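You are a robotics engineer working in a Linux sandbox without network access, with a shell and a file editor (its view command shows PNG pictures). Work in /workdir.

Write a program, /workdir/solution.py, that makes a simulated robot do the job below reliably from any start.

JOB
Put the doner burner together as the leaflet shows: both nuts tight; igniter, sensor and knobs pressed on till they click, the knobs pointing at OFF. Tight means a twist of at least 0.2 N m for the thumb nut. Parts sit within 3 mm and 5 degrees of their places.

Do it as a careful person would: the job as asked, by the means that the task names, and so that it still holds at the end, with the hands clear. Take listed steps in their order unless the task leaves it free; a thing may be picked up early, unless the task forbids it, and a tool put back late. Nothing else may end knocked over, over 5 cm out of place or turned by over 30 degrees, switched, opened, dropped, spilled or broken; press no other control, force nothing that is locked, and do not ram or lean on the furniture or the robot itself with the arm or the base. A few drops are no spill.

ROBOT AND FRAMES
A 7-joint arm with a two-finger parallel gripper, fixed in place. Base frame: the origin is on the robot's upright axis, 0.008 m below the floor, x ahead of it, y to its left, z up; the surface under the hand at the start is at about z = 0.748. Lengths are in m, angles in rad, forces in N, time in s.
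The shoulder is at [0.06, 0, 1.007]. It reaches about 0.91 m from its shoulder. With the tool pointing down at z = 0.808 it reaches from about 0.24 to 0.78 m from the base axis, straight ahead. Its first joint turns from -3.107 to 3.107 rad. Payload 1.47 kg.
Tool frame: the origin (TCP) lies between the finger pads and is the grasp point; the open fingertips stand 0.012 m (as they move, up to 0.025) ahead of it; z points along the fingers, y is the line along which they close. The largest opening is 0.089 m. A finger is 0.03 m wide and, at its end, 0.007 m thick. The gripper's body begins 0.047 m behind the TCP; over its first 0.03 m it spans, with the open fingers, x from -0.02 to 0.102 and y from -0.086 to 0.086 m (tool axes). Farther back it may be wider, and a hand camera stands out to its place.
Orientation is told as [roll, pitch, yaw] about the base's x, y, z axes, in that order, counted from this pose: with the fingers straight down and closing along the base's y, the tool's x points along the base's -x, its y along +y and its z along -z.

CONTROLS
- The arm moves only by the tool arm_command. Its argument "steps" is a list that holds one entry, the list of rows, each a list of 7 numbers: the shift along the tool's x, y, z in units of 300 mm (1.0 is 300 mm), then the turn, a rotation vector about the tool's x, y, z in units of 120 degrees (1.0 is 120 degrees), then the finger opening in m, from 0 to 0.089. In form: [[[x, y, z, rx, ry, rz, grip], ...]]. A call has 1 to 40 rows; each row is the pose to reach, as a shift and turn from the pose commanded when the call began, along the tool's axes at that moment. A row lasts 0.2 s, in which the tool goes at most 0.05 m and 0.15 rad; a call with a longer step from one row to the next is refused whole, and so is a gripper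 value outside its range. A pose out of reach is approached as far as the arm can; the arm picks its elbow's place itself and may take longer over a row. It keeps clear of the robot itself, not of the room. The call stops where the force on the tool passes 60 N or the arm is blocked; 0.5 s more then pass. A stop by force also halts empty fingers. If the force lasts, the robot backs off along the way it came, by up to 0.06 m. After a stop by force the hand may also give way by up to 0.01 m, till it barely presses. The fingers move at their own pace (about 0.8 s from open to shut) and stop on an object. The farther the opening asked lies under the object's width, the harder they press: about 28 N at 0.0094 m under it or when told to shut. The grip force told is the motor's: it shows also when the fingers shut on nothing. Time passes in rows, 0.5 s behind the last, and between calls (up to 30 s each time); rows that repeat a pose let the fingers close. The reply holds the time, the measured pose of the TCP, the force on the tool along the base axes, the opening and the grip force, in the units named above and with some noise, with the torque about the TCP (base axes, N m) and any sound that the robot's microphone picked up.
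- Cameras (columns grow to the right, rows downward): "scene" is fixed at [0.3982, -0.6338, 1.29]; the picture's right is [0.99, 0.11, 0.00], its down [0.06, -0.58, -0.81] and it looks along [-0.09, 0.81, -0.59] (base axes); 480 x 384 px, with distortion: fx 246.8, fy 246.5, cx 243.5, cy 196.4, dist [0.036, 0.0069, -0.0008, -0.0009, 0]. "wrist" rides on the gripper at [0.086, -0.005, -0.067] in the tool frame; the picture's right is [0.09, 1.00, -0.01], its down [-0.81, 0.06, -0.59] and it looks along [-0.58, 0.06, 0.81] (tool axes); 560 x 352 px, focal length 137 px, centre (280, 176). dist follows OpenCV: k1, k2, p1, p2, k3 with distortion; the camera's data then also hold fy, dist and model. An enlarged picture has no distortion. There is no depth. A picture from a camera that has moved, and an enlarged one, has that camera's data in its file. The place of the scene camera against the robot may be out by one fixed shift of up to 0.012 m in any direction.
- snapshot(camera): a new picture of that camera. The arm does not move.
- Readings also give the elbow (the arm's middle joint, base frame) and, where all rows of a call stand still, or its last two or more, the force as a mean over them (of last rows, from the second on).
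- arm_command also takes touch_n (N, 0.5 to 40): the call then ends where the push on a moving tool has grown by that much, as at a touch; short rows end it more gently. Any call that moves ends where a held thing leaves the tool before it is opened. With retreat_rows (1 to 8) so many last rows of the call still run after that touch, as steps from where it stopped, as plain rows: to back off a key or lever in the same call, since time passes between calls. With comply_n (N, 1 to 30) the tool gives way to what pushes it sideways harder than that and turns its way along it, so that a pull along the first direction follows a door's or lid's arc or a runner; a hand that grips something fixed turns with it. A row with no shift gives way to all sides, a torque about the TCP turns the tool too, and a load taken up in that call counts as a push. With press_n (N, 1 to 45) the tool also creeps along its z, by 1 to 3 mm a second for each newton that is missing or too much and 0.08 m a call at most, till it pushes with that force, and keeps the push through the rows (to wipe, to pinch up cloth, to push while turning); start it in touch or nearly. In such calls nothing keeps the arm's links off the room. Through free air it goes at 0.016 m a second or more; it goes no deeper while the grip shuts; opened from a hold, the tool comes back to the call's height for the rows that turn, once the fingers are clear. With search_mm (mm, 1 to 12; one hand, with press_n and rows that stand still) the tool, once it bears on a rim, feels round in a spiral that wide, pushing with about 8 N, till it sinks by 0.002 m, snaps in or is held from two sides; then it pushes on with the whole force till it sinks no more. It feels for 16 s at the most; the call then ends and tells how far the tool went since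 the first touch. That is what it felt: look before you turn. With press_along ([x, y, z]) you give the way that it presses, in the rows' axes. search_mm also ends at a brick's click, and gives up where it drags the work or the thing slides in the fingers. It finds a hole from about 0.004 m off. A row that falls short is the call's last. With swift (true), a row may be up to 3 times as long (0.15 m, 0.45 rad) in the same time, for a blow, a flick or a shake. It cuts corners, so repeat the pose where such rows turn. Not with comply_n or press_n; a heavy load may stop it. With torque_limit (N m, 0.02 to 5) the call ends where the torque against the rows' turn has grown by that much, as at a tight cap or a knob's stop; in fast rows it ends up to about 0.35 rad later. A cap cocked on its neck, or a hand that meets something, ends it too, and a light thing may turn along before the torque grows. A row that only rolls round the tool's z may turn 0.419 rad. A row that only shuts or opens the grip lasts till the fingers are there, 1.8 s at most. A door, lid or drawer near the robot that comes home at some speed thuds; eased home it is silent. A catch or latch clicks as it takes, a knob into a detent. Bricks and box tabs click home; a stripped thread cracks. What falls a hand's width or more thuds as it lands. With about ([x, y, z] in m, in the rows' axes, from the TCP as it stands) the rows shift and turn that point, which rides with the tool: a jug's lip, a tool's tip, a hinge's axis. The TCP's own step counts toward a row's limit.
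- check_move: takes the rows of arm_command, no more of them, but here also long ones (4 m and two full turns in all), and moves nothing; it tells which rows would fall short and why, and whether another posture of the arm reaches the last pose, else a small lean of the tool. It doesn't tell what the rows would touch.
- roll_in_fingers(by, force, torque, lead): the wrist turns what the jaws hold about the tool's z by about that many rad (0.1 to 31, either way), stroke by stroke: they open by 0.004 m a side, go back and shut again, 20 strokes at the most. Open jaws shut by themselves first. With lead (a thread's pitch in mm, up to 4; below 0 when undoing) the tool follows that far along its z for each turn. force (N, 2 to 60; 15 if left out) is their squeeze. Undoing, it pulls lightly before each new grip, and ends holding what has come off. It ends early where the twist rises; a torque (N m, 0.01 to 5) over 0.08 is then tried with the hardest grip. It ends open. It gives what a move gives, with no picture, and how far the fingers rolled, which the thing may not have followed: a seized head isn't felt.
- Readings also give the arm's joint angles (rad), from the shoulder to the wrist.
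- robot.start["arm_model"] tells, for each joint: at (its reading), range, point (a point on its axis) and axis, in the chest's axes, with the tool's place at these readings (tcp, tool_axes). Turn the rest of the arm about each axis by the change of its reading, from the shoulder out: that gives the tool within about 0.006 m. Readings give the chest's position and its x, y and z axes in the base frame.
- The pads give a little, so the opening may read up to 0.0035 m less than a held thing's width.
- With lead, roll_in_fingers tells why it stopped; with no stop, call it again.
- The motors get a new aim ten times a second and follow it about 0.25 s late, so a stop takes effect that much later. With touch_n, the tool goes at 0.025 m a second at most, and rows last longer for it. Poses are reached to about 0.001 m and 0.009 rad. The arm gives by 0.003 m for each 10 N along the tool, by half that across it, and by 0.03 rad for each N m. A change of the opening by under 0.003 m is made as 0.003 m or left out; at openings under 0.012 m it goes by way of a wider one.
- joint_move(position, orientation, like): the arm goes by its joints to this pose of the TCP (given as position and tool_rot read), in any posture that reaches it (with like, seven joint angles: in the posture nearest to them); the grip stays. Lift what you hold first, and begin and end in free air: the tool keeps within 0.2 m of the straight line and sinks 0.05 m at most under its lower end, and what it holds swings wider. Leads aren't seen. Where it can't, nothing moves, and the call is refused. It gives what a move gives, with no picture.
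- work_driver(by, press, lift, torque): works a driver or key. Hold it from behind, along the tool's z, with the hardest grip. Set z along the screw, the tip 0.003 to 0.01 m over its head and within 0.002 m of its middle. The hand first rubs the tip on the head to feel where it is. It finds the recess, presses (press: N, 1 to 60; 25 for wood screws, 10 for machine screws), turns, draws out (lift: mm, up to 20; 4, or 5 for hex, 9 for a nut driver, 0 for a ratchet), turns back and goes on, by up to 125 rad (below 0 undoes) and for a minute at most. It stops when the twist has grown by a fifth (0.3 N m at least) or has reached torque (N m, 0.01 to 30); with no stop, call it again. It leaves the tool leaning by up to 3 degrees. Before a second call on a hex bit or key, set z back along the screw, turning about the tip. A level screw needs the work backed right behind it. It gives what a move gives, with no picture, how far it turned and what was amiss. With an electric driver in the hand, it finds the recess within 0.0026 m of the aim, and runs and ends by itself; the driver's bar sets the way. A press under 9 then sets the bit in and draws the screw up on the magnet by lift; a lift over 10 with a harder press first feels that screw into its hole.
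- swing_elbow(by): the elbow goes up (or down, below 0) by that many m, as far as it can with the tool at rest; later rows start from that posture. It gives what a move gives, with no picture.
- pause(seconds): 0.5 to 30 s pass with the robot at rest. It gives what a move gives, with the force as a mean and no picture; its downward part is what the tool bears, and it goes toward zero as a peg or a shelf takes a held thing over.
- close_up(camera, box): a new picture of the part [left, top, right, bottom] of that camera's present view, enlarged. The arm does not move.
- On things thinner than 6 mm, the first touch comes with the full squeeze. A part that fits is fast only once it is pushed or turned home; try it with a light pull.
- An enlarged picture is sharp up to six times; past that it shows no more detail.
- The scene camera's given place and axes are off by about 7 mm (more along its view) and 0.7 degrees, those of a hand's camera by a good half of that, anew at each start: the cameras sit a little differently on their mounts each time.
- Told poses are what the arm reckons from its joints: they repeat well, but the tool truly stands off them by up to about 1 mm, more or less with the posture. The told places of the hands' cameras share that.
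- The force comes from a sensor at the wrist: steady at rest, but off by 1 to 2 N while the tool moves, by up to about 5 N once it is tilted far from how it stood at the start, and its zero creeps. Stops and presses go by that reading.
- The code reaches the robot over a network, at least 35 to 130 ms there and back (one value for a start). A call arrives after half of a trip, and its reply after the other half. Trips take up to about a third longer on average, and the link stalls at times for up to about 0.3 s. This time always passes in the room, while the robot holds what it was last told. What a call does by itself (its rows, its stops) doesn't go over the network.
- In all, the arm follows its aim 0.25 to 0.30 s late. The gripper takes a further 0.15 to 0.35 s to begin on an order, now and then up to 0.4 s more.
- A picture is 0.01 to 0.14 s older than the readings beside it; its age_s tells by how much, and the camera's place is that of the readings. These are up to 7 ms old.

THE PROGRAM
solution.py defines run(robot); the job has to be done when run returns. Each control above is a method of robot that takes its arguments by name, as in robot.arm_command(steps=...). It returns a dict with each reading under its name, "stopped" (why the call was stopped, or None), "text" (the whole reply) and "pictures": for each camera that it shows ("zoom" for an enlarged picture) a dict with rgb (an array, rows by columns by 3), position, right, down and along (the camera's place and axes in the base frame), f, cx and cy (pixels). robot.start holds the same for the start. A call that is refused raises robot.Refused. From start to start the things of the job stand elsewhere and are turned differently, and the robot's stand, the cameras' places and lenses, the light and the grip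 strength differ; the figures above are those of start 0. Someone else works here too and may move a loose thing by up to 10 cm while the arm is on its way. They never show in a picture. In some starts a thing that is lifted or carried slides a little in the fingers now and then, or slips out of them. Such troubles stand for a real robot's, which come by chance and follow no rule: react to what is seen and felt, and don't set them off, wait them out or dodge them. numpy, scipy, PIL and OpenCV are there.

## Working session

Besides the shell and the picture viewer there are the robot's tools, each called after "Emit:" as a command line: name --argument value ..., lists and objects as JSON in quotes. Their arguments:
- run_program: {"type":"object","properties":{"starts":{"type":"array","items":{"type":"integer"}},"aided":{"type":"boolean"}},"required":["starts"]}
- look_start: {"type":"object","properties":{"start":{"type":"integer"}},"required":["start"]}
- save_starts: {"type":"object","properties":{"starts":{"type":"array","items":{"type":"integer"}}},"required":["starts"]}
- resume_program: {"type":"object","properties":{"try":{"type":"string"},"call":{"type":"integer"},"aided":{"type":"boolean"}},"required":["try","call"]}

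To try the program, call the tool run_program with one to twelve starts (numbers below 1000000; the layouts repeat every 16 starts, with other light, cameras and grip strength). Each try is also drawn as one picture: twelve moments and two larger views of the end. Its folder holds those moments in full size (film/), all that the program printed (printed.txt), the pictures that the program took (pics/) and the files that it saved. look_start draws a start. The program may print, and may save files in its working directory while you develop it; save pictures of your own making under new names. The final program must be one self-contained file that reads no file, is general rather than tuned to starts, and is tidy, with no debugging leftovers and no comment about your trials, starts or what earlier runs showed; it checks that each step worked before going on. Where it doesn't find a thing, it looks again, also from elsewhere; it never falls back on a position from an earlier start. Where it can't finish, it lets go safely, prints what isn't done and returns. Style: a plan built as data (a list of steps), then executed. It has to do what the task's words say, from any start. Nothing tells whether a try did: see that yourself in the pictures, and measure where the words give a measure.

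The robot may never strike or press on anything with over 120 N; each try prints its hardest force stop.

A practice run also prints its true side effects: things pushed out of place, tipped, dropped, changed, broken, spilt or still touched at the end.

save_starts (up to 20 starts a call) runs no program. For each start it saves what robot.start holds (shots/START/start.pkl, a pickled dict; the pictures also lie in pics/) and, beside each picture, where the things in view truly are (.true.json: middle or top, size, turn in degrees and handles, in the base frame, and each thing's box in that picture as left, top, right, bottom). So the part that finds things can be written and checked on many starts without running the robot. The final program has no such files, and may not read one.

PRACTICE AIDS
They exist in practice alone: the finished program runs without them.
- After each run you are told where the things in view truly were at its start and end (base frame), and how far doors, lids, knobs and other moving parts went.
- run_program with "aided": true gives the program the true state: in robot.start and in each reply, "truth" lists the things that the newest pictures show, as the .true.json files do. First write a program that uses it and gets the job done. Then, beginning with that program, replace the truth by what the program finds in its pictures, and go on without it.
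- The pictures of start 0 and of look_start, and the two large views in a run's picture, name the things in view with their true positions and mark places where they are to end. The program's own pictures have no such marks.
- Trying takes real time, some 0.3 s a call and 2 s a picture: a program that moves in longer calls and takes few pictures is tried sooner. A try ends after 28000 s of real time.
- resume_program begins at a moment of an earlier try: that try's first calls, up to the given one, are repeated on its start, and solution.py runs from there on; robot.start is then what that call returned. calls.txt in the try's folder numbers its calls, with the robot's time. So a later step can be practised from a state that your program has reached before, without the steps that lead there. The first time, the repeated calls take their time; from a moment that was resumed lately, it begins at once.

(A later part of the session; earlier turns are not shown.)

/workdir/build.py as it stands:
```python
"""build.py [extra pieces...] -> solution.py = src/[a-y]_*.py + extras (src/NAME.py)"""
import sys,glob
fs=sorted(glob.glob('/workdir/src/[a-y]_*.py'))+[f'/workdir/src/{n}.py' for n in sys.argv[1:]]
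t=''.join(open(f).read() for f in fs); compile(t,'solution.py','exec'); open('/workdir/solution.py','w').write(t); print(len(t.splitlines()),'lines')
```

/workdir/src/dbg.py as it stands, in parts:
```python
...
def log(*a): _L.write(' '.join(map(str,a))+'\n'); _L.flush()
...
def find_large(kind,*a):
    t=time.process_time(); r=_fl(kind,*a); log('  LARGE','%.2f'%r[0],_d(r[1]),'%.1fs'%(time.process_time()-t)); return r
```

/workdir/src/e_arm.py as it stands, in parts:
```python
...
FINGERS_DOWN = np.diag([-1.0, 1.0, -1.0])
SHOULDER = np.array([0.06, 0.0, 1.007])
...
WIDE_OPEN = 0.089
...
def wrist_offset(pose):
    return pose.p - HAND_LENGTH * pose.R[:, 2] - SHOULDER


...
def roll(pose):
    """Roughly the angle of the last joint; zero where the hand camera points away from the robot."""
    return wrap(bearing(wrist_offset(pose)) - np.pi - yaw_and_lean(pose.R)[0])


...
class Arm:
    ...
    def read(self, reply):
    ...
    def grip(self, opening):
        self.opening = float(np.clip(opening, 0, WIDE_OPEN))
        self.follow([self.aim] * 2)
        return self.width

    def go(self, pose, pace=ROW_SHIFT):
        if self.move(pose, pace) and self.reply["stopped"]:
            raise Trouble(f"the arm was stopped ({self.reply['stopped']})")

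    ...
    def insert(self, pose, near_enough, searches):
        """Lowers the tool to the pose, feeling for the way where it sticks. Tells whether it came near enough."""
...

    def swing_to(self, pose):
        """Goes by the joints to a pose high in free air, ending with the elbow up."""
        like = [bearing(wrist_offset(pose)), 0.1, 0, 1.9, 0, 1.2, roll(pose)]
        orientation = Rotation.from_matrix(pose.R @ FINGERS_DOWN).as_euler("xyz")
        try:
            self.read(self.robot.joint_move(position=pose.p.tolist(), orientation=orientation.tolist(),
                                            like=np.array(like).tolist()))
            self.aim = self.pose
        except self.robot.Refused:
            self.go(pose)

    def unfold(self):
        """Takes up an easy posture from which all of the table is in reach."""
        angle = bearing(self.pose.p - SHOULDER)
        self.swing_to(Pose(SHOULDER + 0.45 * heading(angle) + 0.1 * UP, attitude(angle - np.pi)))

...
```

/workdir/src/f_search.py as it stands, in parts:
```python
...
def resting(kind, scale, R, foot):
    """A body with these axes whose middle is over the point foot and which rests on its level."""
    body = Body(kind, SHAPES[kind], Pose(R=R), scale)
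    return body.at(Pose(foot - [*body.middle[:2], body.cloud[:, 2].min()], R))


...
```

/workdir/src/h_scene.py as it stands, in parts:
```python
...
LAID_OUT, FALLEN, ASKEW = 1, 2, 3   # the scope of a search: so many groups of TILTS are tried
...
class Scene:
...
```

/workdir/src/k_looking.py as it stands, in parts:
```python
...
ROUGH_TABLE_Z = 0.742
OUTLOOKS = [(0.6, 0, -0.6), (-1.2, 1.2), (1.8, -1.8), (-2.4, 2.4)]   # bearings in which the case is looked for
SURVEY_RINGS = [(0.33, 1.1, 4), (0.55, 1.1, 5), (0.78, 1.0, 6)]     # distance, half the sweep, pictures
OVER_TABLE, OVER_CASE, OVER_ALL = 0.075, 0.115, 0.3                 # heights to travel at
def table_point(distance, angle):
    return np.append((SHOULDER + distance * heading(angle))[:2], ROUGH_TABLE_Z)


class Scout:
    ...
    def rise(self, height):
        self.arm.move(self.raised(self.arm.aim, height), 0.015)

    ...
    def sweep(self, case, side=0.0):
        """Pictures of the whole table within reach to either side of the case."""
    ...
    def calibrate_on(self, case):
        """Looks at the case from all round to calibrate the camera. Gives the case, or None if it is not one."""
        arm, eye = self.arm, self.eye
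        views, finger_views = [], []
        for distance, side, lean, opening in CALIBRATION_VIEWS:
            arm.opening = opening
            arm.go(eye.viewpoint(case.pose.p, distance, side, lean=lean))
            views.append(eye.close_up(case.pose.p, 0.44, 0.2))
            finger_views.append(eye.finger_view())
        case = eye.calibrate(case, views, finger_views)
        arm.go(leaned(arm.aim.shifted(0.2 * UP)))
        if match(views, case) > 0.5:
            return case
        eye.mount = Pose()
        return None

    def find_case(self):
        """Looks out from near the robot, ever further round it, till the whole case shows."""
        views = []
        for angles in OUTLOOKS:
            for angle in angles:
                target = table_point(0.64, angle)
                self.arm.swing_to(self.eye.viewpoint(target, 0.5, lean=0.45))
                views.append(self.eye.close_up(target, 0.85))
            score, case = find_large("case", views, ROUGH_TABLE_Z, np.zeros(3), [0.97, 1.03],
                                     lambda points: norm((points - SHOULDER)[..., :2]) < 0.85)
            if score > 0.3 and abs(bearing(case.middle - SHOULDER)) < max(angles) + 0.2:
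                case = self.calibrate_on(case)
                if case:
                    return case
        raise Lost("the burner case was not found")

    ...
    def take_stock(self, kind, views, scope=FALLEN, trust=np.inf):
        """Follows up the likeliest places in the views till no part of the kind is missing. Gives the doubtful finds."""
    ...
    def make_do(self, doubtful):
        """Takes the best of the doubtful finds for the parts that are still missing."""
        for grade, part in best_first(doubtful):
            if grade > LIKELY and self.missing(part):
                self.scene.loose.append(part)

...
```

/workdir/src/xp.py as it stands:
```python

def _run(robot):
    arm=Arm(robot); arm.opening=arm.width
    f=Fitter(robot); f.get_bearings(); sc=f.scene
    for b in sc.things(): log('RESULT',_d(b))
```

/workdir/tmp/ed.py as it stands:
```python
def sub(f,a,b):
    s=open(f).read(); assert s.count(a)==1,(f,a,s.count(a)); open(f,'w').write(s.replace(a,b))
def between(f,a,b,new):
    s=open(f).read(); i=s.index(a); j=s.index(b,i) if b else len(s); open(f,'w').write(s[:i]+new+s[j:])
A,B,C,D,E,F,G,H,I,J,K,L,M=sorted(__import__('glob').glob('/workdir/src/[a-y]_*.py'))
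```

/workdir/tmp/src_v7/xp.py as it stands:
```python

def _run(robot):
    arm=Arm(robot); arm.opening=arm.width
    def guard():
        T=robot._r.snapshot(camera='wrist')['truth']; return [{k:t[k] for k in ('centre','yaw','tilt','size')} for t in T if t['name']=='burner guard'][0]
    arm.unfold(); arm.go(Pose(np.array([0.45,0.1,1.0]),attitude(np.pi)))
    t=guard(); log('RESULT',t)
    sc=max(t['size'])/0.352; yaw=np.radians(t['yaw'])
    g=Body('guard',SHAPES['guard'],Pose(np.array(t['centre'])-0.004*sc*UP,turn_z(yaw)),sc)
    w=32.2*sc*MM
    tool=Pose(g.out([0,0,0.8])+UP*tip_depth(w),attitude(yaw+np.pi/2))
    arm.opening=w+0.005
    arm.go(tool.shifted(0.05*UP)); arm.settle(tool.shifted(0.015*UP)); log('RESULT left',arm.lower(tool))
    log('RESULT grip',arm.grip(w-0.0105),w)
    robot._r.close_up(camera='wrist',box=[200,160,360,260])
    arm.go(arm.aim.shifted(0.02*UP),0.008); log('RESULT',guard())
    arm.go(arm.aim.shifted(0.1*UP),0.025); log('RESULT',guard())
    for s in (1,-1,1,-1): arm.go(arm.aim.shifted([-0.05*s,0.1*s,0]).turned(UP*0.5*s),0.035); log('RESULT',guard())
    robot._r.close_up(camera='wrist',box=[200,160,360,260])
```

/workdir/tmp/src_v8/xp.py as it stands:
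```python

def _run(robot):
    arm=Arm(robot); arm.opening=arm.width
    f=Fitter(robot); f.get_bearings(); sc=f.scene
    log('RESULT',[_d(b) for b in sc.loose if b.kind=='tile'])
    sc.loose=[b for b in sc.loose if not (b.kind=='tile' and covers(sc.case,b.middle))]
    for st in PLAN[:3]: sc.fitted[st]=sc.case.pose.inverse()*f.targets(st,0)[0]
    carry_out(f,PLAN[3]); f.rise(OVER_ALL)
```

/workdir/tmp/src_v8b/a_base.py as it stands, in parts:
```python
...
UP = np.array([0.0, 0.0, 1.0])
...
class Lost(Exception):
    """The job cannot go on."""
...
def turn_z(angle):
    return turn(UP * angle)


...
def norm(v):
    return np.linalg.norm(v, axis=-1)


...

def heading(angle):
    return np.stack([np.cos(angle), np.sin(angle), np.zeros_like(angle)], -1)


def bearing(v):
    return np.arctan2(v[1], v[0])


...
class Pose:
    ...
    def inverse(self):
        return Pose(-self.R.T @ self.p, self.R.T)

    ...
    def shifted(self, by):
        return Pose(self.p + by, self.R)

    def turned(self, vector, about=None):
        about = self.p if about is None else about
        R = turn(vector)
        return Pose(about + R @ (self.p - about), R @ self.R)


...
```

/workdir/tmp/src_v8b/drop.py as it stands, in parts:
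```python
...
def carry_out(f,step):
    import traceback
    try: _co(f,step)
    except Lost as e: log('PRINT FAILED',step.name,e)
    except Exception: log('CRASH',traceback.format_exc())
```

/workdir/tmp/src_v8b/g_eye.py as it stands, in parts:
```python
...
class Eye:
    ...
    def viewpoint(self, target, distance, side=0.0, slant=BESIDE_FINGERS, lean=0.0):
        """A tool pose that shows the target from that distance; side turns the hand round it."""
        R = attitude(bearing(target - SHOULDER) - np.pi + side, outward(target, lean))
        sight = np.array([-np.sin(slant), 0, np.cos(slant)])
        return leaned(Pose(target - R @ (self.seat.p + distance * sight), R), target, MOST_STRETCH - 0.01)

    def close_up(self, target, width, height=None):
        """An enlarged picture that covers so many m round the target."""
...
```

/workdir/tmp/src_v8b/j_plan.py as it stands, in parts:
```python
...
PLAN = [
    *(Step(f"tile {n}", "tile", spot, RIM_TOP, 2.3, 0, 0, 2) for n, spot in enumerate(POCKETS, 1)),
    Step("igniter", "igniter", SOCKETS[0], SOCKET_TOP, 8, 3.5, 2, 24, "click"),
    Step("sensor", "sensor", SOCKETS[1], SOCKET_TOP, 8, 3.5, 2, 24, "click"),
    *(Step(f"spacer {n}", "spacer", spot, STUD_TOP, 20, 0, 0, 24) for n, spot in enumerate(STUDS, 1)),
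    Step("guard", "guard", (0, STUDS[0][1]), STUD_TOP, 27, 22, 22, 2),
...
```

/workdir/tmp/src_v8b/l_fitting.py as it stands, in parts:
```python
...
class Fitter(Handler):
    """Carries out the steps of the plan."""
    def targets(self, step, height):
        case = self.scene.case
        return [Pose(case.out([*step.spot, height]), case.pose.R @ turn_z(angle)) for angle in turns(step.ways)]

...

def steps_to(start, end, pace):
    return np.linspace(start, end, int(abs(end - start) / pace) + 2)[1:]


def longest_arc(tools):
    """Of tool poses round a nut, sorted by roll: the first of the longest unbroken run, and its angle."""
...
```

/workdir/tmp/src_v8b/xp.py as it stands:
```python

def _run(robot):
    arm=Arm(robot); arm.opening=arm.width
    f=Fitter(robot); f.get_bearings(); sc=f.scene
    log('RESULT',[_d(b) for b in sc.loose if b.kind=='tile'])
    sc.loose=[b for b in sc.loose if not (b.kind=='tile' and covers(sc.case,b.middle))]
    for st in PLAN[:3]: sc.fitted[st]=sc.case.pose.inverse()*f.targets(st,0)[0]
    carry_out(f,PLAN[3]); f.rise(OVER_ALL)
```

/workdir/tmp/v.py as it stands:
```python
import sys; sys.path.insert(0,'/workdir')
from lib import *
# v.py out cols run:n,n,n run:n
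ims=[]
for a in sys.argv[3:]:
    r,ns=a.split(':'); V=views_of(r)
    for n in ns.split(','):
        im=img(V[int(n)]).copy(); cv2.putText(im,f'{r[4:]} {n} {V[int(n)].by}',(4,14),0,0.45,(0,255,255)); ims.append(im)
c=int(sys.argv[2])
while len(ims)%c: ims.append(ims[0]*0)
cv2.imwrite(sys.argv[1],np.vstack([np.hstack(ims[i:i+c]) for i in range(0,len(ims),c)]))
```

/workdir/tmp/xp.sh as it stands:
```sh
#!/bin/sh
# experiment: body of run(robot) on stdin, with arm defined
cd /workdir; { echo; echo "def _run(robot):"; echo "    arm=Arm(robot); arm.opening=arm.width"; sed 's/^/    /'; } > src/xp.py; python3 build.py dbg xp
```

```bash
cd /workdir && python3 - <<'EOF'
exec(open('/workdir/tmp/ed.py').read())
between(K,"OUTLOOKS =","SURVEY_RINGS",'''OUTLOOKS = [    # bearings in which the case is looked for, and the score that will do then
    ((0.6, 0, -0.6), 0.45), ((-1.2, 1.2), 0.45), ((1.8, 0.9, 0.3, -0.3, -0.9, -1.8), 0.28)]
''')
between(K,"        for angles in OUTLOOKS:","        raise Lost(\"the burner case",'''        for angles, least_score in OUTLOOKS:
            for angle in angles:
                target = table_point(0.64, angle)
                self.arm.swing_to(self.eye.viewpoint(target, 0.5, lean=0.45))
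                views.append(self.eye.close_up(target, 0.85))
            score, case = find_large("case", views, ROUGH_TABLE_Z, np.zeros(3), [0.97, 1.03],
                                     lambda points: np.abs(norm((points - SHOULDER)[..., :2]) - 0.58) < 0.27)
            if score > least_score and abs(bearing(case.middle - SHOULDER)) < 1.35 * max(angles):
                case = self.calibrate_on(case)
                if case:
                    return case
''')
sub(K,'''        views, finger_views = [], []
''','''        views, finger_views = [], []
        arm.swing_to(eye.viewpoint(case.pose.p, 0.36))
''')
between(E,"    def swing_to(","    def unfold",'''    def swing_to(self, goal):
        """Goes by the joints, round the robot, to a pose high in free air, ending with the elbow up."""
        way = bearing(self.pose.p - SHOULDER) - bearing(goal.p - SHOULDER)
        for pose in (goal.turned(left * UP, SHOULDER) for left in steps_to(way, 0, 0.9)):
            like = [bearing(wrist_offset(pose)), 0.1, 0, 1.9, 0, 1.2, roll(pose)]
            orientation = Rotation.from_matrix(pose.R @ FINGERS_DOWN).as_euler("xyz")
            try:
                self.read(self.robot.joint_move(position=pose.p.tolist(), orientation=orientation.tolist(),
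                                                like=np.array(like).tolist()))
                self.aim = self.pose
            except self.robot.Refused:
                self.go(pose)

''')
sub(L,'''def steps_to(start, end, pace):
    return np.linspace(start, end, int(abs(end - start) / pace) + 2)[1:]


''','')
sub(A,'''def heading(''','''def steps_to(start, end, pace):
    return np.linspace(start, end, int(abs(end - start) / pace) + 2)[1:]


def heading(''')
EOF
cat > src/rot.py <<'E'


class Turned:
    """development: the program sees a base frame turned about the shoulder"""
    def __init__(s,r,a): s._r=r; s.a=a; s.R=turn_z(a); s.Refused=r.Refused; s.start=s.out(r.start)
    def pt(s,p,R): return (R@(np.array(p,float)-SHOULDER)+SHOULDER).tolist()
    def eu(s,e,R): return Rotation.from_matrix(R@Rotation.from_euler('xyz',e).as_matrix()).as_euler('xyz').tolist()
    def out(s,r):
        r=dict(r)
        if 'position' in r: r['position']=s.pt(r['position'],s.R); r['tool_rot']=s.eu(r['tool_rot'],s.R)
        for k in('ft_force','ft_torque','mean force'):
            if k in r: r[k]=(s.R@r[k]).tolist()
        P={}
        for n,p in (r.get('pictures') or {}).items():
            p=dict(p); p['position']=s.pt(p['position'],s.R)
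            for k in('right','down','along'): p[k]=(s.R@p[k]).tolist()
            P[n]=p
        r['pictures']=P
        return r
    def __getattr__(s,n):
        def w(**k):
            if n=='joint_move':
                k['position']=s.pt(k['position'],s.R.T); k['orientation']=s.eu(k['orientation'],s.R.T); k['like'][0]-=s.a
            return s.out(getattr(s._r,n)(**k))
        return w
_run_straight=_run
def _run(robot):
    a=0.85*(1 if robot.start['position'][1]<0 else -1); log('PRINT TURNED',a)
    _run_straight(Turned(robot,a))
E
python3 build.py dbg rot; grep -n "t607.1\|607\." runs/038_start130/calls.txt | head -3; grep -n -A12 "held thing left" runs/038_start130/log.txt | cut -c1-110 | head -14; grep -E " (60[5-9]|61[0-9])\." runs/038_start130/calls.txt | cut -c1-100
```

```text
2197 lines
409:409 607.1 s arm_command
410:410 607.9 s arm_command
377:  t607.1 go<fly_over [ 0.5748 -0.3246  0.8941] y2.60 l0.01 q3 0.02 q7 -0.01 F [-0.2 -0.2  0.5] T [ 0.05 -0
378:PRINT sensor: the arm was stopped (stopped in row 5: the held thing left the tool; the commanded pose is n
379-  t607.9 rise<free_hand [ 0.5748 -0.3247  0.8941] y2.60 l0.01 q3 0.02 q7 -0.01 F [-0.2 -0.3  0.7] T [ 0.04
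380-  t610.3 go<fly_over [0.5437 0.011  1.0588] y-3.11 l0.00 q3 0.28 q7 -0.00 F [ 0.  -0.2  0.6] T [ 0.04 -0.0
381-  t611.3 come_to_rest<close_up [0.5441 0.0105 1.0589] y-3.11 l0.00 q3 0.28 q7 -0.00 F [ 0.1 -0.3  0.4] T [
382-    match sight_rest v[99] 0.42 rest[0.543  0.0204 0.7443] yaw65 tilt0 
383-    match sight_rest v[99] 0.56 guard[0.5148 0.0342 0.7557] yaw64 tilt0 
384-    match sight_rest v[99] 0.25 guard[0.5196 0.0302 0.7557] yaw66 tilt0 
385-  REST rest[0.543  0.0204 0.7443] yaw65 tilt0 []
386-STEP sensor cpu107
387-  t615.2 go<fly_over [ 0.5702 -0.3245  0.8742] y1.78 l0.00 q3 -0.04 q7 0.78 F [0.3 0.2 0.7] T [-0.01  0.03
388-  t616.3 come_to_rest<close_up [ 0.5689 -0.3243  0.8733] y1.78 l0.00 q3 -0.04 q7 0.78 F [ 0.2 -0.3  0.5] T
389-  t619.4 go<fly_over [ 0.5747 -0.3296  0.8733] y-2.90 l0.00 q3 0.21 q7 -0.73 F [ 0.4 -0.2  0.7] T [0.04 0.
390-  t620.4 come_to_rest<close_up [ 0.5746 -0.3298  0.8736] y-2.90 l0.00 q3 0.21 q7 -0.73 F [ 0.4 -0.2  0.6] 
408 605.4 s arm_command
409 607.1 s arm_command
410 607.9 s arm_command
411 610.3 s arm_command
412 611.3 s pause
413 611.4 s close_up
414 615.2 s arm_command
415 616.3 s pause
416 616.3 s close_up
417 619.4 s arm_command
```

Emit:
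run_program --starts '[132,133,134,135,145,149]'

```text
start 132: the program ran to its end; ended at 1733 s after 1061 calls; force stops 0; side effects: none; picture: runs/041_start132/film.png
truly, at the start (base frame, m): burner case middle [0.678, 0.143, 0.788], turned -88.0 degrees; burner tile middle [0.71, 0.513, 0.75], turned -97.0 degrees; burner tile middle [0.426, 0.462, 0.75], turned -149.0 degrees; burner tile middle [0.568, 0.521, 0.75], turned -44.0 degrees; burner tile middle [0.345, 0.214, 0.75], turned -25.0 degrees; burner guard middle [0.498, 0.118, 0.759], turned 105.0 degrees; spacer middle [0.441, 0.007, 0.754], turned -97.0 degrees; spacer middle [0.366, -0.063, 0.754], turned -54.0 degrees; thumb nut middle [0.724, -0.133, 0.758], turned -93.0 degrees; gas knob middle [0.639, -0.244, 0.765], turned -57.0 degrees; spark igniter middle [0.64, -0.31, 0.777], turned -4.0 degrees; thumb nut middle [0.43, -0.144, 0.75], turned 124.0 degrees; gas knob middle [0.556, -0.414, 0.757], turned -156.0 degrees; flame sensor middle [0.689, -0.231, 0.777], turned 18.0 degrees
truly, at the end (base frame, m): burner case middle [0.678, 0.143, 0.788], turned -88.0 degrees; burner tile middle [0.708, 0.263, 0.794], turned -88.0 degrees; burner tile middle [0.717, 0.052, 0.794], turned -88.0 degrees; burner tile middle [0.714, 0.122, 0.794], turned -88.0 degrees; burner tile middle [0.712, 0.191, 0.794], turned 92.0 degrees; burner guard middle [0.713, 0.156, 0.813], turned 92.0 degrees; spacer middle [0.706, 0.321, 0.798], turned -92.0 degrees; thumb nut middle [0.719, -0.006, 0.825], turned 111.0 degrees; gas knob middle [0.636, 0.28, 0.807], turned -87.0 degrees; spark igniter middle [0.664, 0.225, 0.814], turned 32.0 degrees; thumb nut middle [0.706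, 0.32, 0.825], turned -28.0 degrees; gas knob middle [0.646, 0.028, 0.807], turned -87.0 degrees; flame sensor middle [0.67, 0.084, 0.814], turned -24.0 degrees; guard rest middle [0.522, 0.13, 0.75], turned -77.0 degrees; burner leaflet middle [0.944, 0.074, 0.886], turned -90.0 degrees; parts board middle [0.641, -0.208, 0.754], turned -102.0 degrees

start 133: the program ran to its end; ended at 1520 s after 903 calls; force stops 0; side effects: none; picture: runs/041_start133/film.png
truly, at the start (base frame, m): burner case middle [0.63, -0.271, 0.786], turned -106.0 degrees; burner tile middle [0.742, 0.105, 0.748], turned 71.0 degrees; burner tile middle [0.41, -0.015, 0.748], turned -47.0 degrees; burner tile middle [0.708, 0.006, 0.748], turned -10.0 degrees; burner tile middle [0.511, -0.026, 0.748], turned -50.0 degrees; burner guard middle [0.453, -0.285, 0.759], turned 54.0 degrees; spacer middle [0.492, -0.518, 0.76], turned 146.0 degrees; spacer middle [0.426, -0.727, 0.753], turned -8.0 degrees; thumb nut middle [0.612, -0.51, 0.749], turned 66.0 degrees; gas knob middle [0.279, -0.405, 0.756], turned -144.0 degrees; thumb nut middle [0.431, -0.489, 0.757], turned -10.0 degrees; gas knob middle [0.304, -0.657, 0.756], turned 108.0 degrees
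truly, at the end (base frame, m): burner case middle [0.63, -0.27, 0.786], turned -106.0 degrees; burner tile middle [0.657, -0.301, 0.791], turned -106.0 degrees; burner tile middle [0.695, -0.171, 0.791], turned 74.0 degrees; burner tile middle [0.637, -0.367, 0.791], turned -106.0 degrees; burner tile middle [0.676, -0.236, 0.791], turned -106.0 degrees; burner guard middle [0.667, -0.269, 0.81], turned 74.0 degrees; spacer middle [0.71, -0.118, 0.795], turned 53.0 degrees; thumb nut middle [0.622, -0.419, 0.82], turned 33.0 degrees; gas knob middle [0.566, -0.366, 0.803], turned -106.0 degrees; spark igniter middle [0.643, -0.191, 0.81], turned -160.0 degrees; thumb nut middle [0.71, -0.118, 0.82], turned -43.0 degrees; gas knob middle [0.634, -0.133, 0.803], turned -106.0 degrees; flame sensor middle [0.605, -0.322, 0.81], turned -68.0 degrees; guard rest middle [0.443, -0.277, 0.749], turned -106.0 degrees; burner leaflet middle [0.879, -0.374, 0.868], turned -117.0 degrees; parts board middle [0.455, -0.591, 0.753], turned -108.0 degrees

start 134: the program ran to its end; ended at 1417 s after 910 calls; force stops 0; side effects: none; picture: runs/041_start134/film.png
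truly, at the start (base frame, m): burner case middle [0.678, 0.138, 0.793], turned -80.0 degrees; burner tile middle [0.605, 0.526, 0.753], turned 151.0 degrees; burner tile middle [0.594, 0.443, 0.753], turned -33.0 degrees; burner tile middle [0.513, 0.38, 0.753], turned -2.0 degrees; burner tile middle [0.378, 0.187, 0.753], turned -12.0 degrees; burner guard middle [0.474, 0.124, 0.764], turned 87.0 degrees; spacer middle [0.493, -0.129, 0.766], turned -79.0 degrees; spacer middle [0.74, -0.291, 0.757], turned -171.0 degrees; thumb nut middle [0.482, -0.213, 0.761], turned -171.0 degrees; gas knob middle [0.548, -0.21, 0.769], turned 32.0 degrees; spark igniter middle [0.625, -0.23, 0.781], turned 138.0 degrees; thumb nut middle [0.322, -0.283, 0.753], turned 114.0 degrees; gas knob middle [0.581, -0.324, 0.769], turned -35.0 degrees; flame sensor middle [0.61, -0.303, 0.781], turned 61.0 degrees; guard rest middle [0.487, 0.114, 0.753], turned -80.0 degrees
truly, at the end (base frame, m): burner case middle [0.678, 0.138, 0.793], turned -80.0 degrees; burner tile middle [0.694, 0.264, 0.799], turned 100.0 degrees; burner tile middle [0.731, 0.048, 0.799], turned -80.0 degrees; burner tile middle [0.718, 0.121, 0.799], turned 100.0 degrees; burner tile middle [0.705, 0.192, 0.799], turned 100.0 degrees; burner guard middle [0.712, 0.157, 0.819], turned 100.0 degrees; spacer middle [0.683, 0.323, 0.803], turned -58.0 degrees; thumb nut middle [0.742, -0.01, 0.83], turned -176.0 degrees; gas knob middle [0.617, 0.272, 0.812], turned -80.0 degrees; spark igniter middle [0.653, 0.221, 0.82], turned -171.0 degrees; thumb nut middle [0.683, 0.323, 0.83], turned 138.0 degrees; gas knob middle [0.662, 0.015, 0.812], turned -80.0 degrees; flame sensor middle [0.679, 0.077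, 0.82], turned 51.0 degrees; guard rest middle [0.488, 0.114, 0.753], turned -80.0 degrees; burner leaflet middle [0.913, 0.234, 0.888], turned -82.0 degrees; parts board middle [0.566, -0.227, 0.757], turned -73.0 degrees

start 135: the program ran to its end; ended at 1453 s after 944 calls; force stops 0; side effects: none; picture: runs/041_start135/film.png
truly, at the start (base frame, m): burner case middle [0.656, 0.205, 0.791], turned -84.0 degrees; burner tile middle [0.473, 0.682, 0.754], turned 43.0 degrees; burner tile middle [0.709, 0.5, 0.754], turned -161.0 degrees; burner tile middle [0.31, 0.418, 0.754], turned -37.0 degrees; burner tile middle [0.547, 0.479, 0.754], turned -9.0 degrees; burner guard middle [0.507, 0.182, 0.767], turned -91.0 degrees; spacer middle [0.644, -0.034, 0.759], turned -124.0 degrees; spacer middle [0.778, -0.038, 0.759], turned 15.0 degrees; thumb nut middle [0.408, -0.205, 0.755], turned 69.0 degrees; gas knob middle [0.491, -0.183, 0.761], turned -140.0 degrees; spark igniter middle [0.671, -0.196, 0.78], turned 10.0 degrees; thumb nut middle [0.42, 0.116, 0.755], turned 6.0 degrees; gas knob middle [0.64, -0.231, 0.769], turned -50.0 degrees; flame sensor middle [0.713, -0.215, 0.78], turned 79.0 degrees; guard rest middle [0.499, 0.172, 0.756], turned -69.0 degrees
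truly, at the end (base frame, m): burner case middle [0.656, 0.205, 0.791], turned -84.0 degrees; burner tile middle [0.699, 0.121, 0.796], turned 96.0 degrees; burner tile middle [0.684, 0.253, 0.796], turned -84.0 degrees; burner tile middle [0.692, 0.187, 0.796], turned -84.0 degrees; burner tile middle [0.676, 0.32, 0.796], turned 97.0 degrees; burner guard middle [0.687, 0.22, 0.815], turned -84.0 degrees; spacer middle [0.67, 0.374, 0.801], turned 165.0 degrees; thumb nut middle [0.705, 0.066, 0.825], turned -56.0 degrees; gas knob middle [0.634, 0.094, 0.808], turned -83.0 degrees; spark igniter middle [0.638, 0.282, 0.815], turned 72.0 degrees; thumb nut middle [0.671, 0.374, 0.825], turned -115.0 degrees; gas knob middle [0.607, 0.331, 0.808], turned -84.0 degrees; flame sensor middle [0.653, 0.149, 0.815], turned 111.0 degrees; guard rest middle [0.499, 0.172, 0.756], turned -69.0 degrees; burner leaflet middle [0.895, 0.182, 0.891], turned -76.0 degrees; parts board middle [0.621, -0.168, 0.759], turned -64.0 degrees

start 145: the program ran to its end; ended at 1552 s after 991 calls; force stops 0; side effects: none; picture: runs/041_start145/film.png
truly, at the start (base frame, m): burner case middle [0.653, 0.353, 0.779], turned -88.0 degrees; burner tile middle [0.37, 0.539, 0.743], turned 109.0 degrees; burner tile middle [0.25, 0.558, 0.743], turned -46.0 degrees; burner tile middle [0.461, 0.592, 0.743], turned -130.0 degrees; burner tile middle [0.284, 0.317, 0.743], turned 132.0 degrees; burner guard middle [0.498, 0.238, 0.755], turned -85.0 degrees; spacer middle [0.449, 0.097, 0.747], turned 6.0 degrees; spacer middle [0.428, 0.137, 0.747], turned -36.0 degrees; thumb nut middle [0.495, -0.123, 0.743], turned 59.0 degrees; gas knob middle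 [0.581, -0.068, 0.757], turned -107.0 degrees; thumb nut middle [0.751, 0.019, 0.743], turned -85.0 degrees; gas knob middle [0.737, -0.086, 0.75], turned -21.0 degrees; parts board middle [0.614, -0.089, 0.747], turned -59.0 degrees
truly, at the end (base frame, m): burner case middle [0.653, 0.353, 0.779], turned -88.0 degrees; burner tile middle [0.687, 0.332, 0.784], turned 92.0 degrees; burner tile middle [0.69, 0.266, 0.784], turned -88.0 degrees; burner tile middle [0.684, 0.398, 0.784], turned -88.0 degrees; burner tile middle [0.681, 0.464, 0.784], turned 92.0 degrees; burner guard middle [0.686, 0.364, 0.802], turned -88.0 degrees; thumb nut middle [0.679, 0.517, 0.813], turned 50.0 degrees; gas knob middle [0.614, 0.479, 0.796], turned -88.0 degrees; spark igniter middle [0.64, 0.429, 0.803], turned 26.0 degrees; thumb nut middle [0.692, 0.213, 0.813], turned -95.0 degrees; gas knob middle [0.624, 0.245, 0.796], turned -88.0 degrees; flame sensor middle [0.646, 0.298, 0.803], turned -28.0 degrees; guard rest middle [0.512, 0.247, 0.744], turned -78.0 degrees; burner leaflet middle [0.92, 0.239, 0.88], turned -73.0 degrees

start 149: the program ran to its end; ended at 1440 s after 901 calls; force stops 0; side effects: none; picture: runs/041_start149/film.png
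truly, at the start (base frame, m): burner case middle [0.63, -0.271, 0.786], turned -106.0 degrees; burner tile middle [0.742, 0.105, 0.748], turned 71.0 degrees; burner tile middle [0.41, -0.015, 0.748], turned -47.0 degrees; burner tile middle [0.708, 0.006, 0.748], turned -10.0 degrees; burner tile middle [0.511, -0.026, 0.748], turned -50.0 degrees; burner guard middle [0.453, -0.285, 0.759], turned 54.0 degrees; spacer middle [0.492, -0.518, 0.76], turned 146.0 degrees; spacer middle [0.426, -0.727, 0.753], turned -8.0 degrees; thumb nut middle [0.612, -0.51, 0.749], turned 66.0 degrees; gas knob middle [0.279, -0.405, 0.756], turned -144.0 degrees; spark igniter middle [0.472, -0.615, 0.774], turned 153.0 degrees; thumb nut middle [0.431, -0.489, 0.757], turned -10.0 degrees; gas knob middle [0.304, -0.657, 0.756], turned 108.0 degrees; flame sensor middle [0.482, -0.665, 0.774], turned -102.0 degrees; guard rest middle [0.443, -0.277, 0.749], turned -106.0 degrees
truly, at the end (base frame, m): burner case middle [0.629, -0.27, 0.786], turned -107.0 degrees; burner tile middle [0.656, -0.302, 0.791], turned -107.0 degrees; burner tile middle [0.675, -0.236, 0.791], turned -106.0 degrees; burner tile middle [0.636, -0.366, 0.791], turned -106.0 degrees; burner tile middle [0.694, -0.171, 0.791], turned 74.0 degrees; burner guard middle [0.665, -0.268, 0.81], turned -106.0 degrees; spacer middle [0.71, -0.118, 0.795], turned 39.0 degrees; thumb nut middle [0.62, -0.419, 0.82], turned 33.0 degrees; gas knob middle [0.564, -0.365, 0.803], turned -106.0 degrees; spark igniter middle [0.643, -0.191, 0.81], turned -159.0 degrees; thumb nut middle [0.71, -0.119, 0.82], turned -61.0 degrees; gas knob middle [0.634, -0.133, 0.803], turned -107.0 degrees; flame sensor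 middle [0.604, -0.321, 0.81], turned -85.0 degrees; guard rest middle [0.443, -0.277, 0.749], turned -106.0 degrees; burner leaflet middle [0.879, -0.374, 0.868], turned -117.0 degrees; parts board middle [0.455, -0.591, 0.753], turned -108.0 degrees
```

```bash
cd /workdir; cp -r src tmp/src_v9; ./sm 041 | cut -c1-110; for d in runs/041_*; do grep -h "LARGE.*case" $d/log.txt | cut -c1-60 | xargs;  grep -c snap $d/log.txt; done; sh tmp/xp.sh <<'E'
arm.go(arm.aim.shifted(0.15*UP))
f=Fitter(robot); f.arm.read(arm.reply); f.arm.aim=arm.aim; f.arm.unfold()
case=f.find_case(); V=f.sweep(case); sc=f.scene=Scene(V,case)
for st in PLAN[:5]: sc.fitted[st]=sc.case.pose.inverse()*f.targets(st,st.home)[0]
for kind in ("guard","knob","spacer","nut"): f.make_do(f.take_stock(kind,V,LAID_OUT,trust=0.62))
sc.loose.insert(0,resting('sensor',sc.scale,np.eye(3),np.array([0.5745,-0.3245,sc.table_z+0.008])))
carry_out(f,PLAN[5]); f.rise(OVER_ALL)
E
```

```text
== /workdir/runs/041_start132 14 steps
PRINT TURNED 0.85
  SETDOWN tile
  SETDOWN tile
PRINT sensor: the arm was stopped (stopped in row 6: the held thing left the tool; the commanded pose is now t
  SETDOWN sensor
TTTTTTTTTTTTTTTT
== /workdir/runs/041_start133 14 steps
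PRINT TURNED 0.85
PRINT spacer 2: the spacer is no longer where it was
TTTTTFTTTTTTTFFF
== /workdir/runs/041_start134 13 steps
PRINT TURNED -0.85
  SETDOWN tile
TTTTTTTTTTTTTTTT
== /workdir/runs/041_start135 14 steps
PRINT TURNED -0.85
  SETDOWN tile
PRINT spacer 1: the fingers did not get hold of the spacer
TTTTTTFFTTTTTTFF
== /workdir/runs/041_start145 13 steps
PRINT TURNED 0.85
TTTTTTTTTTTTTFTT
== /workdir/runs/041_start149 13 steps
PRINT TURNED 0.85
TTTTTTTTTTTTTTTT
LARGE 0.76 case[0.3595 0.5579 0.7879] yaw-39 tilt0 12.9s LARGE 0.70 case[0.3629 0.5577 0.7879] yaw-41 tilt0 18.1s
50
LARGE 0.68 case[0.641 0.2473 0.7853] yaw-57 tilt0 13.6s
43
LARGE 0.74 case[ 0.5717 -0.3671 0.7879] yaw-129 tilt0 14.
55
LARGE 0.76 case[ 0.6059 -0.3119 0.7853] yaw-134 tilt0 14.
35
LARGE 0.61 case[0.1914 0.6838 0.7853] yaw-41 tilt0 12.9s LARGE 0.65 case[0.183 0.684 0.7853] yaw-39 tilt0 15.8s
46
LARGE 0.74 case[0.641 0.252 0.7853] yaw-57 tilt0 13.9s
43
2178 lines
```

Emit:
resume_program --try "038_start130" --call 411

```text
start 130: the program ran to its end; ended at 666 s after 33 calls; force stops 0; side effects: st burner case is still touched; picture: runs/042_start130/film.png
truly, at the start (base frame, m): burner case middle [0.676, -0.073, 0.786], turned -114.0 degrees; burner tile middle [0.802, 0.209, 0.745], turned -75.0 degrees; burner tile middle [0.682, 0.259, 0.745], turned 68.0 degrees; burner tile middle [0.454, 0.054, 0.745], turned 118.0 degrees; burner tile middle [0.408, 0.22, 0.745], turned 1.0 degrees; burner guard middle [0.52, 0.03, 0.756], turned 66.0 degrees; spacer middle [0.417, -0.151, 0.75], turned -106.0 degrees; thumb nut middle [0.485, -0.456, 0.754], turned 28.0 degrees; gas knob middle [0.429, -0.359, 0.761], turned 130.0 degrees; spark igniter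 middle [0.538, -0.398, 0.773], turned 173.0 degrees; thumb nut middle [0.63, -0.338, 0.745], turned 138.0 degrees; gas knob middle [0.272, -0.366, 0.753], turned -113.0 degrees; flame sensor middle [0.53, -0.459, 0.773], turned -173.0 degrees; guard rest middle [0.54, 0.02, 0.745], turned -109.0 degrees
truly, at the end (base frame, m): burner case middle [0.676, -0.073, 0.786], turned -114.0 degrees; burner tile middle [0.762, 0.025, 0.792], turned -114.0 degrees; burner tile middle [0.731, -0.043, 0.792], turned 65.0 degrees; burner tile middle [0.67, -0.179, 0.792], turned -114.0 degrees; burner tile middle [0.7, -0.11, 0.792], turned 66.0 degrees; burner guard middle [0.516, 0.033, 0.755], turned 64.0 degrees; spacer middle [0.417, -0.151, 0.75], turned -106.0 degrees; thumb nut middle [0.485, -0.456, 0.754], turned 28.0 degrees; gas knob middle [0.429, -0.359, 0.761], turned 130.0 degrees; spark igniter middle [0.703, 0.011, 0.813], turned -141.0 degrees; thumb nut middle [0.63, -0.338, 0.745], turned 138.0 degrees; guard rest middle [0.537, 0.023, 0.745], turned -111.0 degrees; burner leaflet middle [0.907, -0.13, 0.879], turned -107.0 degrees; parts board middle [0.507, -0.371, 0.75], turned -108.0 degrees
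```

```bash
cd /workdir && grep snap runs/041_start132/log.txt | cut -c100-260 | sed 's/^.*w[0-9]*\.[0-9] //' | sort | uniq -c | sort -rn | head -5; grep -v come_to_rest runs/042_start130/log.txt | cut -c1-220; python3 tmp/v.py tmp/o.png 3 042_start130:0,1,2,3,5,7
```

```text
     23 28
     12 26
      8 25
      3 24
      2 28 heard: snap
  t610.3 __init__<_run [0.5437 0.0109 1.0587] y-3.11 l0.00 q3 0.28 q7 -0.00 F [ 0.  -0.2  0.6] T [ 0.04 -0.01  0.02] w2.0 0
  t611.7 go<_run [0.5435 0.0104 1.209 ] y-3.11 l0.00 q3 0.28 q7 0.02 F [ 0.3 -0.3 -0.1] T [0.07 0.04 0.02] w2.0 0
  t610.3 __init__<__init__ [0.5437 0.0109 1.0587] y-3.11 l0.00 q3 0.28 q7 -0.00 F [ 0.  -0.2  0.6] T [ 0.04 -0.01  0.02] w2.0 0
  t611.7 _run [0.5435 0.0104 1.209 ] y-3.11 l0.00 q3 0.28 q7 0.02 F [ 0.3 -0.3 -0.1] T [0.07 0.04 0.02] w2.0 0
  t613.2 swing_to<unfold [0.5099 0.0095 1.1072] y-3.12 l0.00 q3 0.02 q7 -0.01 F [ 0.1 -0.1  0.5] T [0.03 0.01 0.02] w2.0 0
  t615.0 swing_to<find_case [0.505  0.2996 0.9956] y-2.54 l0.45 q3 0.09 q7 -0.02 F [ 0.4 -0.1  0.3] T [0.   0.07 0.04] w2.0 0
  t617.6 swing_to<find_case [ 0.5961 -0.0061  0.9958] y-3.14 l0.45 q3 -0.02 q7 -0.02 F [ 0.4 -0.6  0.8] T [0.09 0.1  0.05] w2.0 0
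  t620.2 swing_to<find_case [ 0.4997 -0.3079  0.9959] y2.54 l0.45 q3 -0.00 q7 -0.02 F [ 0.1 -0.4  0.6] T [0.09 0.04 0.01] w2.0 0
  LARGE 0.41 case[ 0.6722 -0.0734  0.7879] yaw-113 tilt0 7.8s
  t630.6 swing_to<find_case [ 0.2491 -0.5024  0.9961] y1.94 l0.45 q3 -0.04 q7 -0.02 F [ 0.  -0.4  0.6] T [0.12 0.01 0.  ] w2.0 0
  t634.1 swing_to<find_case [ 0.5518 -0.2145  0.9956] y2.74 l0.45 q3 0.01 q7 -0.03 F [-0.1 -0.3  0.7] T [0.08 0.01 0.02] w2.0 0
  t636.6 swing_to<find_case [0.556  0.2036 0.9954] y-2.75 l0.45 q3 0.01 q7 -0.02 F [ 0.6 -0.4  0.4] T [0.04 0.1  0.05] w2.0 0
  t639.1 swing_to<find_case [0.26   0.498  0.9951] y-1.94 l0.45 q3 0.05 q7 -0.02 F [ 0.6 -0.6  0.6] T [0.03 0.08 0.08] w2.0 0
  LARGE 0.45 case[ 0.6754 -0.0721  0.7879] yaw-115 tilt0 12.0s
  t653.9 swing_to<calibrate_on [0.5853 0.3142 0.9232] y-2.59 l0.00 q3 -0.01 q7 -0.01 F [ 0.1 -0.2  0.2] T [0.05 0.01 0.01] w2.0 0
  t655.4 swing_to<calibrate_on [ 0.6694 -0.0644  0.9231] y3.05 l0.00 q3 -0.01 q7 -0.01 F [ 0.7 -0.6  0.6] T [0.09 0.09 0.01] w2.0 0
  t657.6 go<calibrate_on [ 0.6583 -0.0603  0.8848] y3.05 l0.00 q3 -0.01 q7 -0.01 F [ 0.2 -0.8  0.7] T [0.13 0.03 0.01] w80.4 0
  t662.2 go<calibrate_on [ 0.6697 -0.0231  0.7966] y1.84 l0.02 q3 -0.21 q7 1.15 F [ 0.8 -5.  23.8] T [0.33 0.12 0.01] w77.2 13
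  t666.1 go<calibrate_on [ 0.6811 -0.0189  0.788 ] y1.49 l0.02 q3 -0.28 q7 1.48 F [-1.8 -0.4  8.6] T [0.04 0.04 0.04] w59.6 3 stopped in row 3: the held thing left the tool
CRASH Traceback (most recent call last):
  File "solution.py", line 2161, in run
    try: _run(Spy(robot))
         ~~~~^^^^^^^^^^^^
  File "solution.py", line 2174, in _run
    case=f.find_case(); V=f.sweep(case); sc=f.scene=Scene(V,case)
  File "solution.py", line 1604, in find_case
    case = self.calibrate_on(case)
  File "solution.py", line 1583, in calibrate_on
    arm.go(eye.viewpoint(case.pose.p, distance, side, lean=lean))
    ~~~~~~^^^^^^^^^^^^^^^^^^^^^^^^^^^^^^^^^^^^^^^^^^^^^^^^^^^^^^^
  File "solution.py", line 701, in go
    raise Trouble(f"the arm was stopped ({self.reply['stopped']})")
<run_path>.Trouble: the arm was stopped (stopped in row 3: the held thing left the tool; the commanded pose is now the measured one)

END
```

View /workdir/runs/042_start130/film.png

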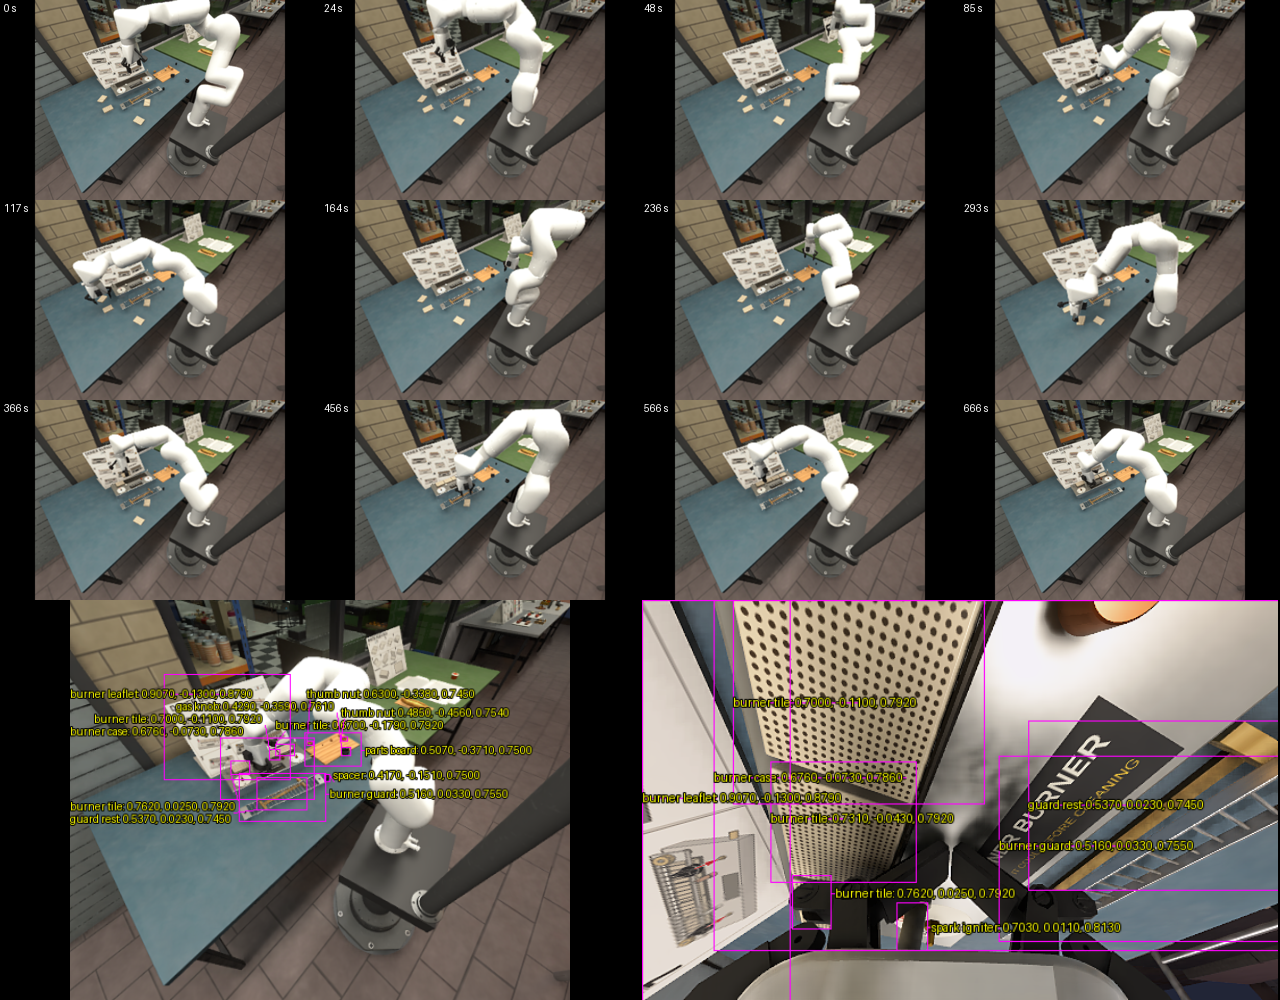

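```bash
cd /workdir && for d in runs/041_*; do grep -c "heard: snap" $d/log.txt; done | xargs; sh tmp/xp.sh <<'E'
f=Fitter(robot); f.arm.grip(WIDE_OPEN); f.arm.unfold()
OUTLOOKS[0]=(OUTLOOKS[0][0],0.33)
case=f.find_case(); V=f.sweep(case); sc=f.scene=Scene(V,case)
for st in PLAN[:5]: sc.fitted[st]=sc.case.pose.inverse()*f.targets(st,st.home)[0]
for kind in ("guard","knob","spacer","nut"): f.make_do(f.take_stock(kind,V,LAID_OUT,trust=0.62))
sc.loose.insert(0,resting('sensor',sc.scale,np.eye(3),np.array([0.5745,-0.3245,sc.table_z+0.008])))
carry_out(f,PLAN[5]); f.rise(OVER_ALL)
E
```

```text
4 4 4 4 4 4
2178 lines
```

Emit:
resume_program --try "038_start130" --call 411

```text
start 130: the program ran to its end; ended at 1227 s after 346 calls; force stops 0; side effects: none; picture: runs/043_start130/film.png
truly, at the start (base frame, m): burner case middle [0.676, -0.073, 0.786], turned -114.0 degrees; burner tile middle [0.802, 0.209, 0.745], turned -75.0 degrees; burner tile middle [0.682, 0.259, 0.745], turned 68.0 degrees; burner tile middle [0.454, 0.054, 0.745], turned 118.0 degrees; burner tile middle [0.408, 0.22, 0.745], turned 1.0 degrees; burner guard middle [0.52, 0.03, 0.756], turned 66.0 degrees; spacer middle [0.417, -0.151, 0.75], turned -106.0 degrees; thumb nut middle [0.485, -0.456, 0.754], turned 28.0 degrees; gas knob middle [0.429, -0.359, 0.761], turned 130.0 degrees; spark igniter middle [0.538, -0.398, 0.773], turned 173.0 degrees; thumb nut middle [0.63, -0.338, 0.745], turned 138.0 degrees; gas knob middle [0.272, -0.366, 0.753], turned -113.0 degrees; flame sensor middle [0.53, -0.459, 0.773], turned -173.0 degrees; guard rest middle [0.54, 0.02, 0.745], turned -109.0 degrees
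truly, at the end (base frame, m): burner case middle [0.676, -0.073, 0.786], turned -114.0 degrees; burner tile middle [0.762, 0.025, 0.792], turned -114.0 degrees; burner tile middle [0.731, -0.043, 0.792], turned 65.0 degrees; burner tile middle [0.67, -0.179, 0.792], turned -114.0 degrees; burner tile middle [0.7, -0.11, 0.792], turned 66.0 degrees; burner guard middle [0.516, 0.033, 0.755], turned 64.0 degrees; spacer middle [0.494, -0.58, 0.75], turned 85.0 degrees; spacer middle [0.417, -0.151, 0.75], turned -106.0 degrees; thumb nut middle [0.485, -0.456, 0.754], turned 28.0 degrees; gas knob middle [0.429, -0.359, 0.761], turned 130.0 degrees; spark igniter middle [0.703, 0.011, 0.813], turned -141.0 degrees; thumb nut middle [0.63, -0.338, 0.745], turned 138.0 degrees; gas knob middle [0.272, -0.366, 0.753], turned -113.0 degrees; flame sensor middle [0.641, -0.125, 0.813], turned 12.0 degrees; burner leaflet middle [0.907, -0.13, 0.879], turned -107.0 degrees; guard rest middle [0.537, 0.023, 0.745], turned -111.0 degrees
```

```bash
cd /workdir && grep -E "STEP|PRINT|RECOG|PICK|SETDOWN|heard|CRASH|CHECKED" runs/043_start130/log.txt | awk '/STEP/{f=1} f' | cut -c1-200
```

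```text
STEP sensor cpu82
  RECOG inspect v[52, 53] sensor[ 0.5745 -0.3245  0.7712] yaw0 tilt0 -> sensor[ 0.5871 -0.2989  0.7641] yaw-108 tilt24 0.25 
  RECOG inspect v[55, 56] sensor[ 0.5173 -0.0344  0.7437] yaw153 tilt90 -> sensor[ 0.521  -0.0456  0.7599] yaw16 tilt46 0.40 
  RECOG inspect v[57, 58] sensor[ 0.5508 -0.4091  0.7717] yaw-0 tilt0 -> sensor[ 0.5342 -0.4637  0.7679] yaw-70 tilt147 0.42 
  RECOG inspect v[59, 60] sensor[ 0.6409 -0.1445  0.81  ] yaw-0 tilt0 -> sensor[ 0.5982 -0.1635  0.7978] yaw115 tilt43 0.40 
  RECOG inspect v[61, 62] sensor[ 0.6326 -0.3358  0.7631] yaw-0 tilt0 -> sensor[ 0.5825 -0.3108  0.7612] yaw32 tilt38 0.25 
  RECOG inspect v[63, 64] sensor[ 0.5262 -0.4675  0.7717] yaw-0 tilt0 -> sensor[ 0.5253 -0.4707  0.7678] yaw-92 tilt153 0.37 
  RECOG inspect v[65, 66] sensor[ 0.5496 -0.2219  0.7437] yaw-24 tilt90 -> sensor[ 0.5586 -0.221   0.7657] yaw2 tilt29 0.51 
  RECOG inspect v[82, 83] sensor[ 0.5414 -0.4124  0.7717] yaw-0 tilt0 -> sensor[ 0.4835 -0.4501  0.7634] yaw74 tilt141 0.43 
  RECOG inspect v[84, 85] sensor[ 0.6471 -0.1186  0.81  ] yaw-0 tilt0 -> sensor[ 0.6483 -0.1218  0.8119] yaw-50 tilt151 0.49 
  RECOG inspect v[86, 87] sensor[ 0.7566 -0.4828  0.7437] yaw-22 tilt90 -> sensor[ 0.7575 -0.4825  0.7439] yaw154 tilt90 0.83 
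  PICK sensor[ 0.7575 -0.4825  0.7439] yaw154 tilt90 lean37 roll-0.2 play14
  SETDOWN sensor
  RECOG inspect v[90, 91] sensor[ 0.4051 -0.2203  0.7433] yaw150 tilt90 -> sensor[ 0.4004 -0.2178  0.7438] yaw149 tilt90 0.81 
  PICK sensor[ 0.4004 -0.2178  0.7438] yaw149 tilt90 lean45 roll1.9 play14
  RECOG check v[95, 96] sensor[ 0.6412 -0.1247  0.8138] yaw-174 tilt0 -> sensor[ 0.6409 -0.1247  0.8138] yaw-174 tilt0 1.02 
  CHECKED sensor 3.5
  t1219.8 push_till_snap<click [ 0.641  -0.1246  0.8537] y2.98 l0.00 q3 0.09 q7 -0.02 F [ 0.5 -0.6  5.9] T [0.08 0.07 0.03] w5.2 26 heard: snap
```

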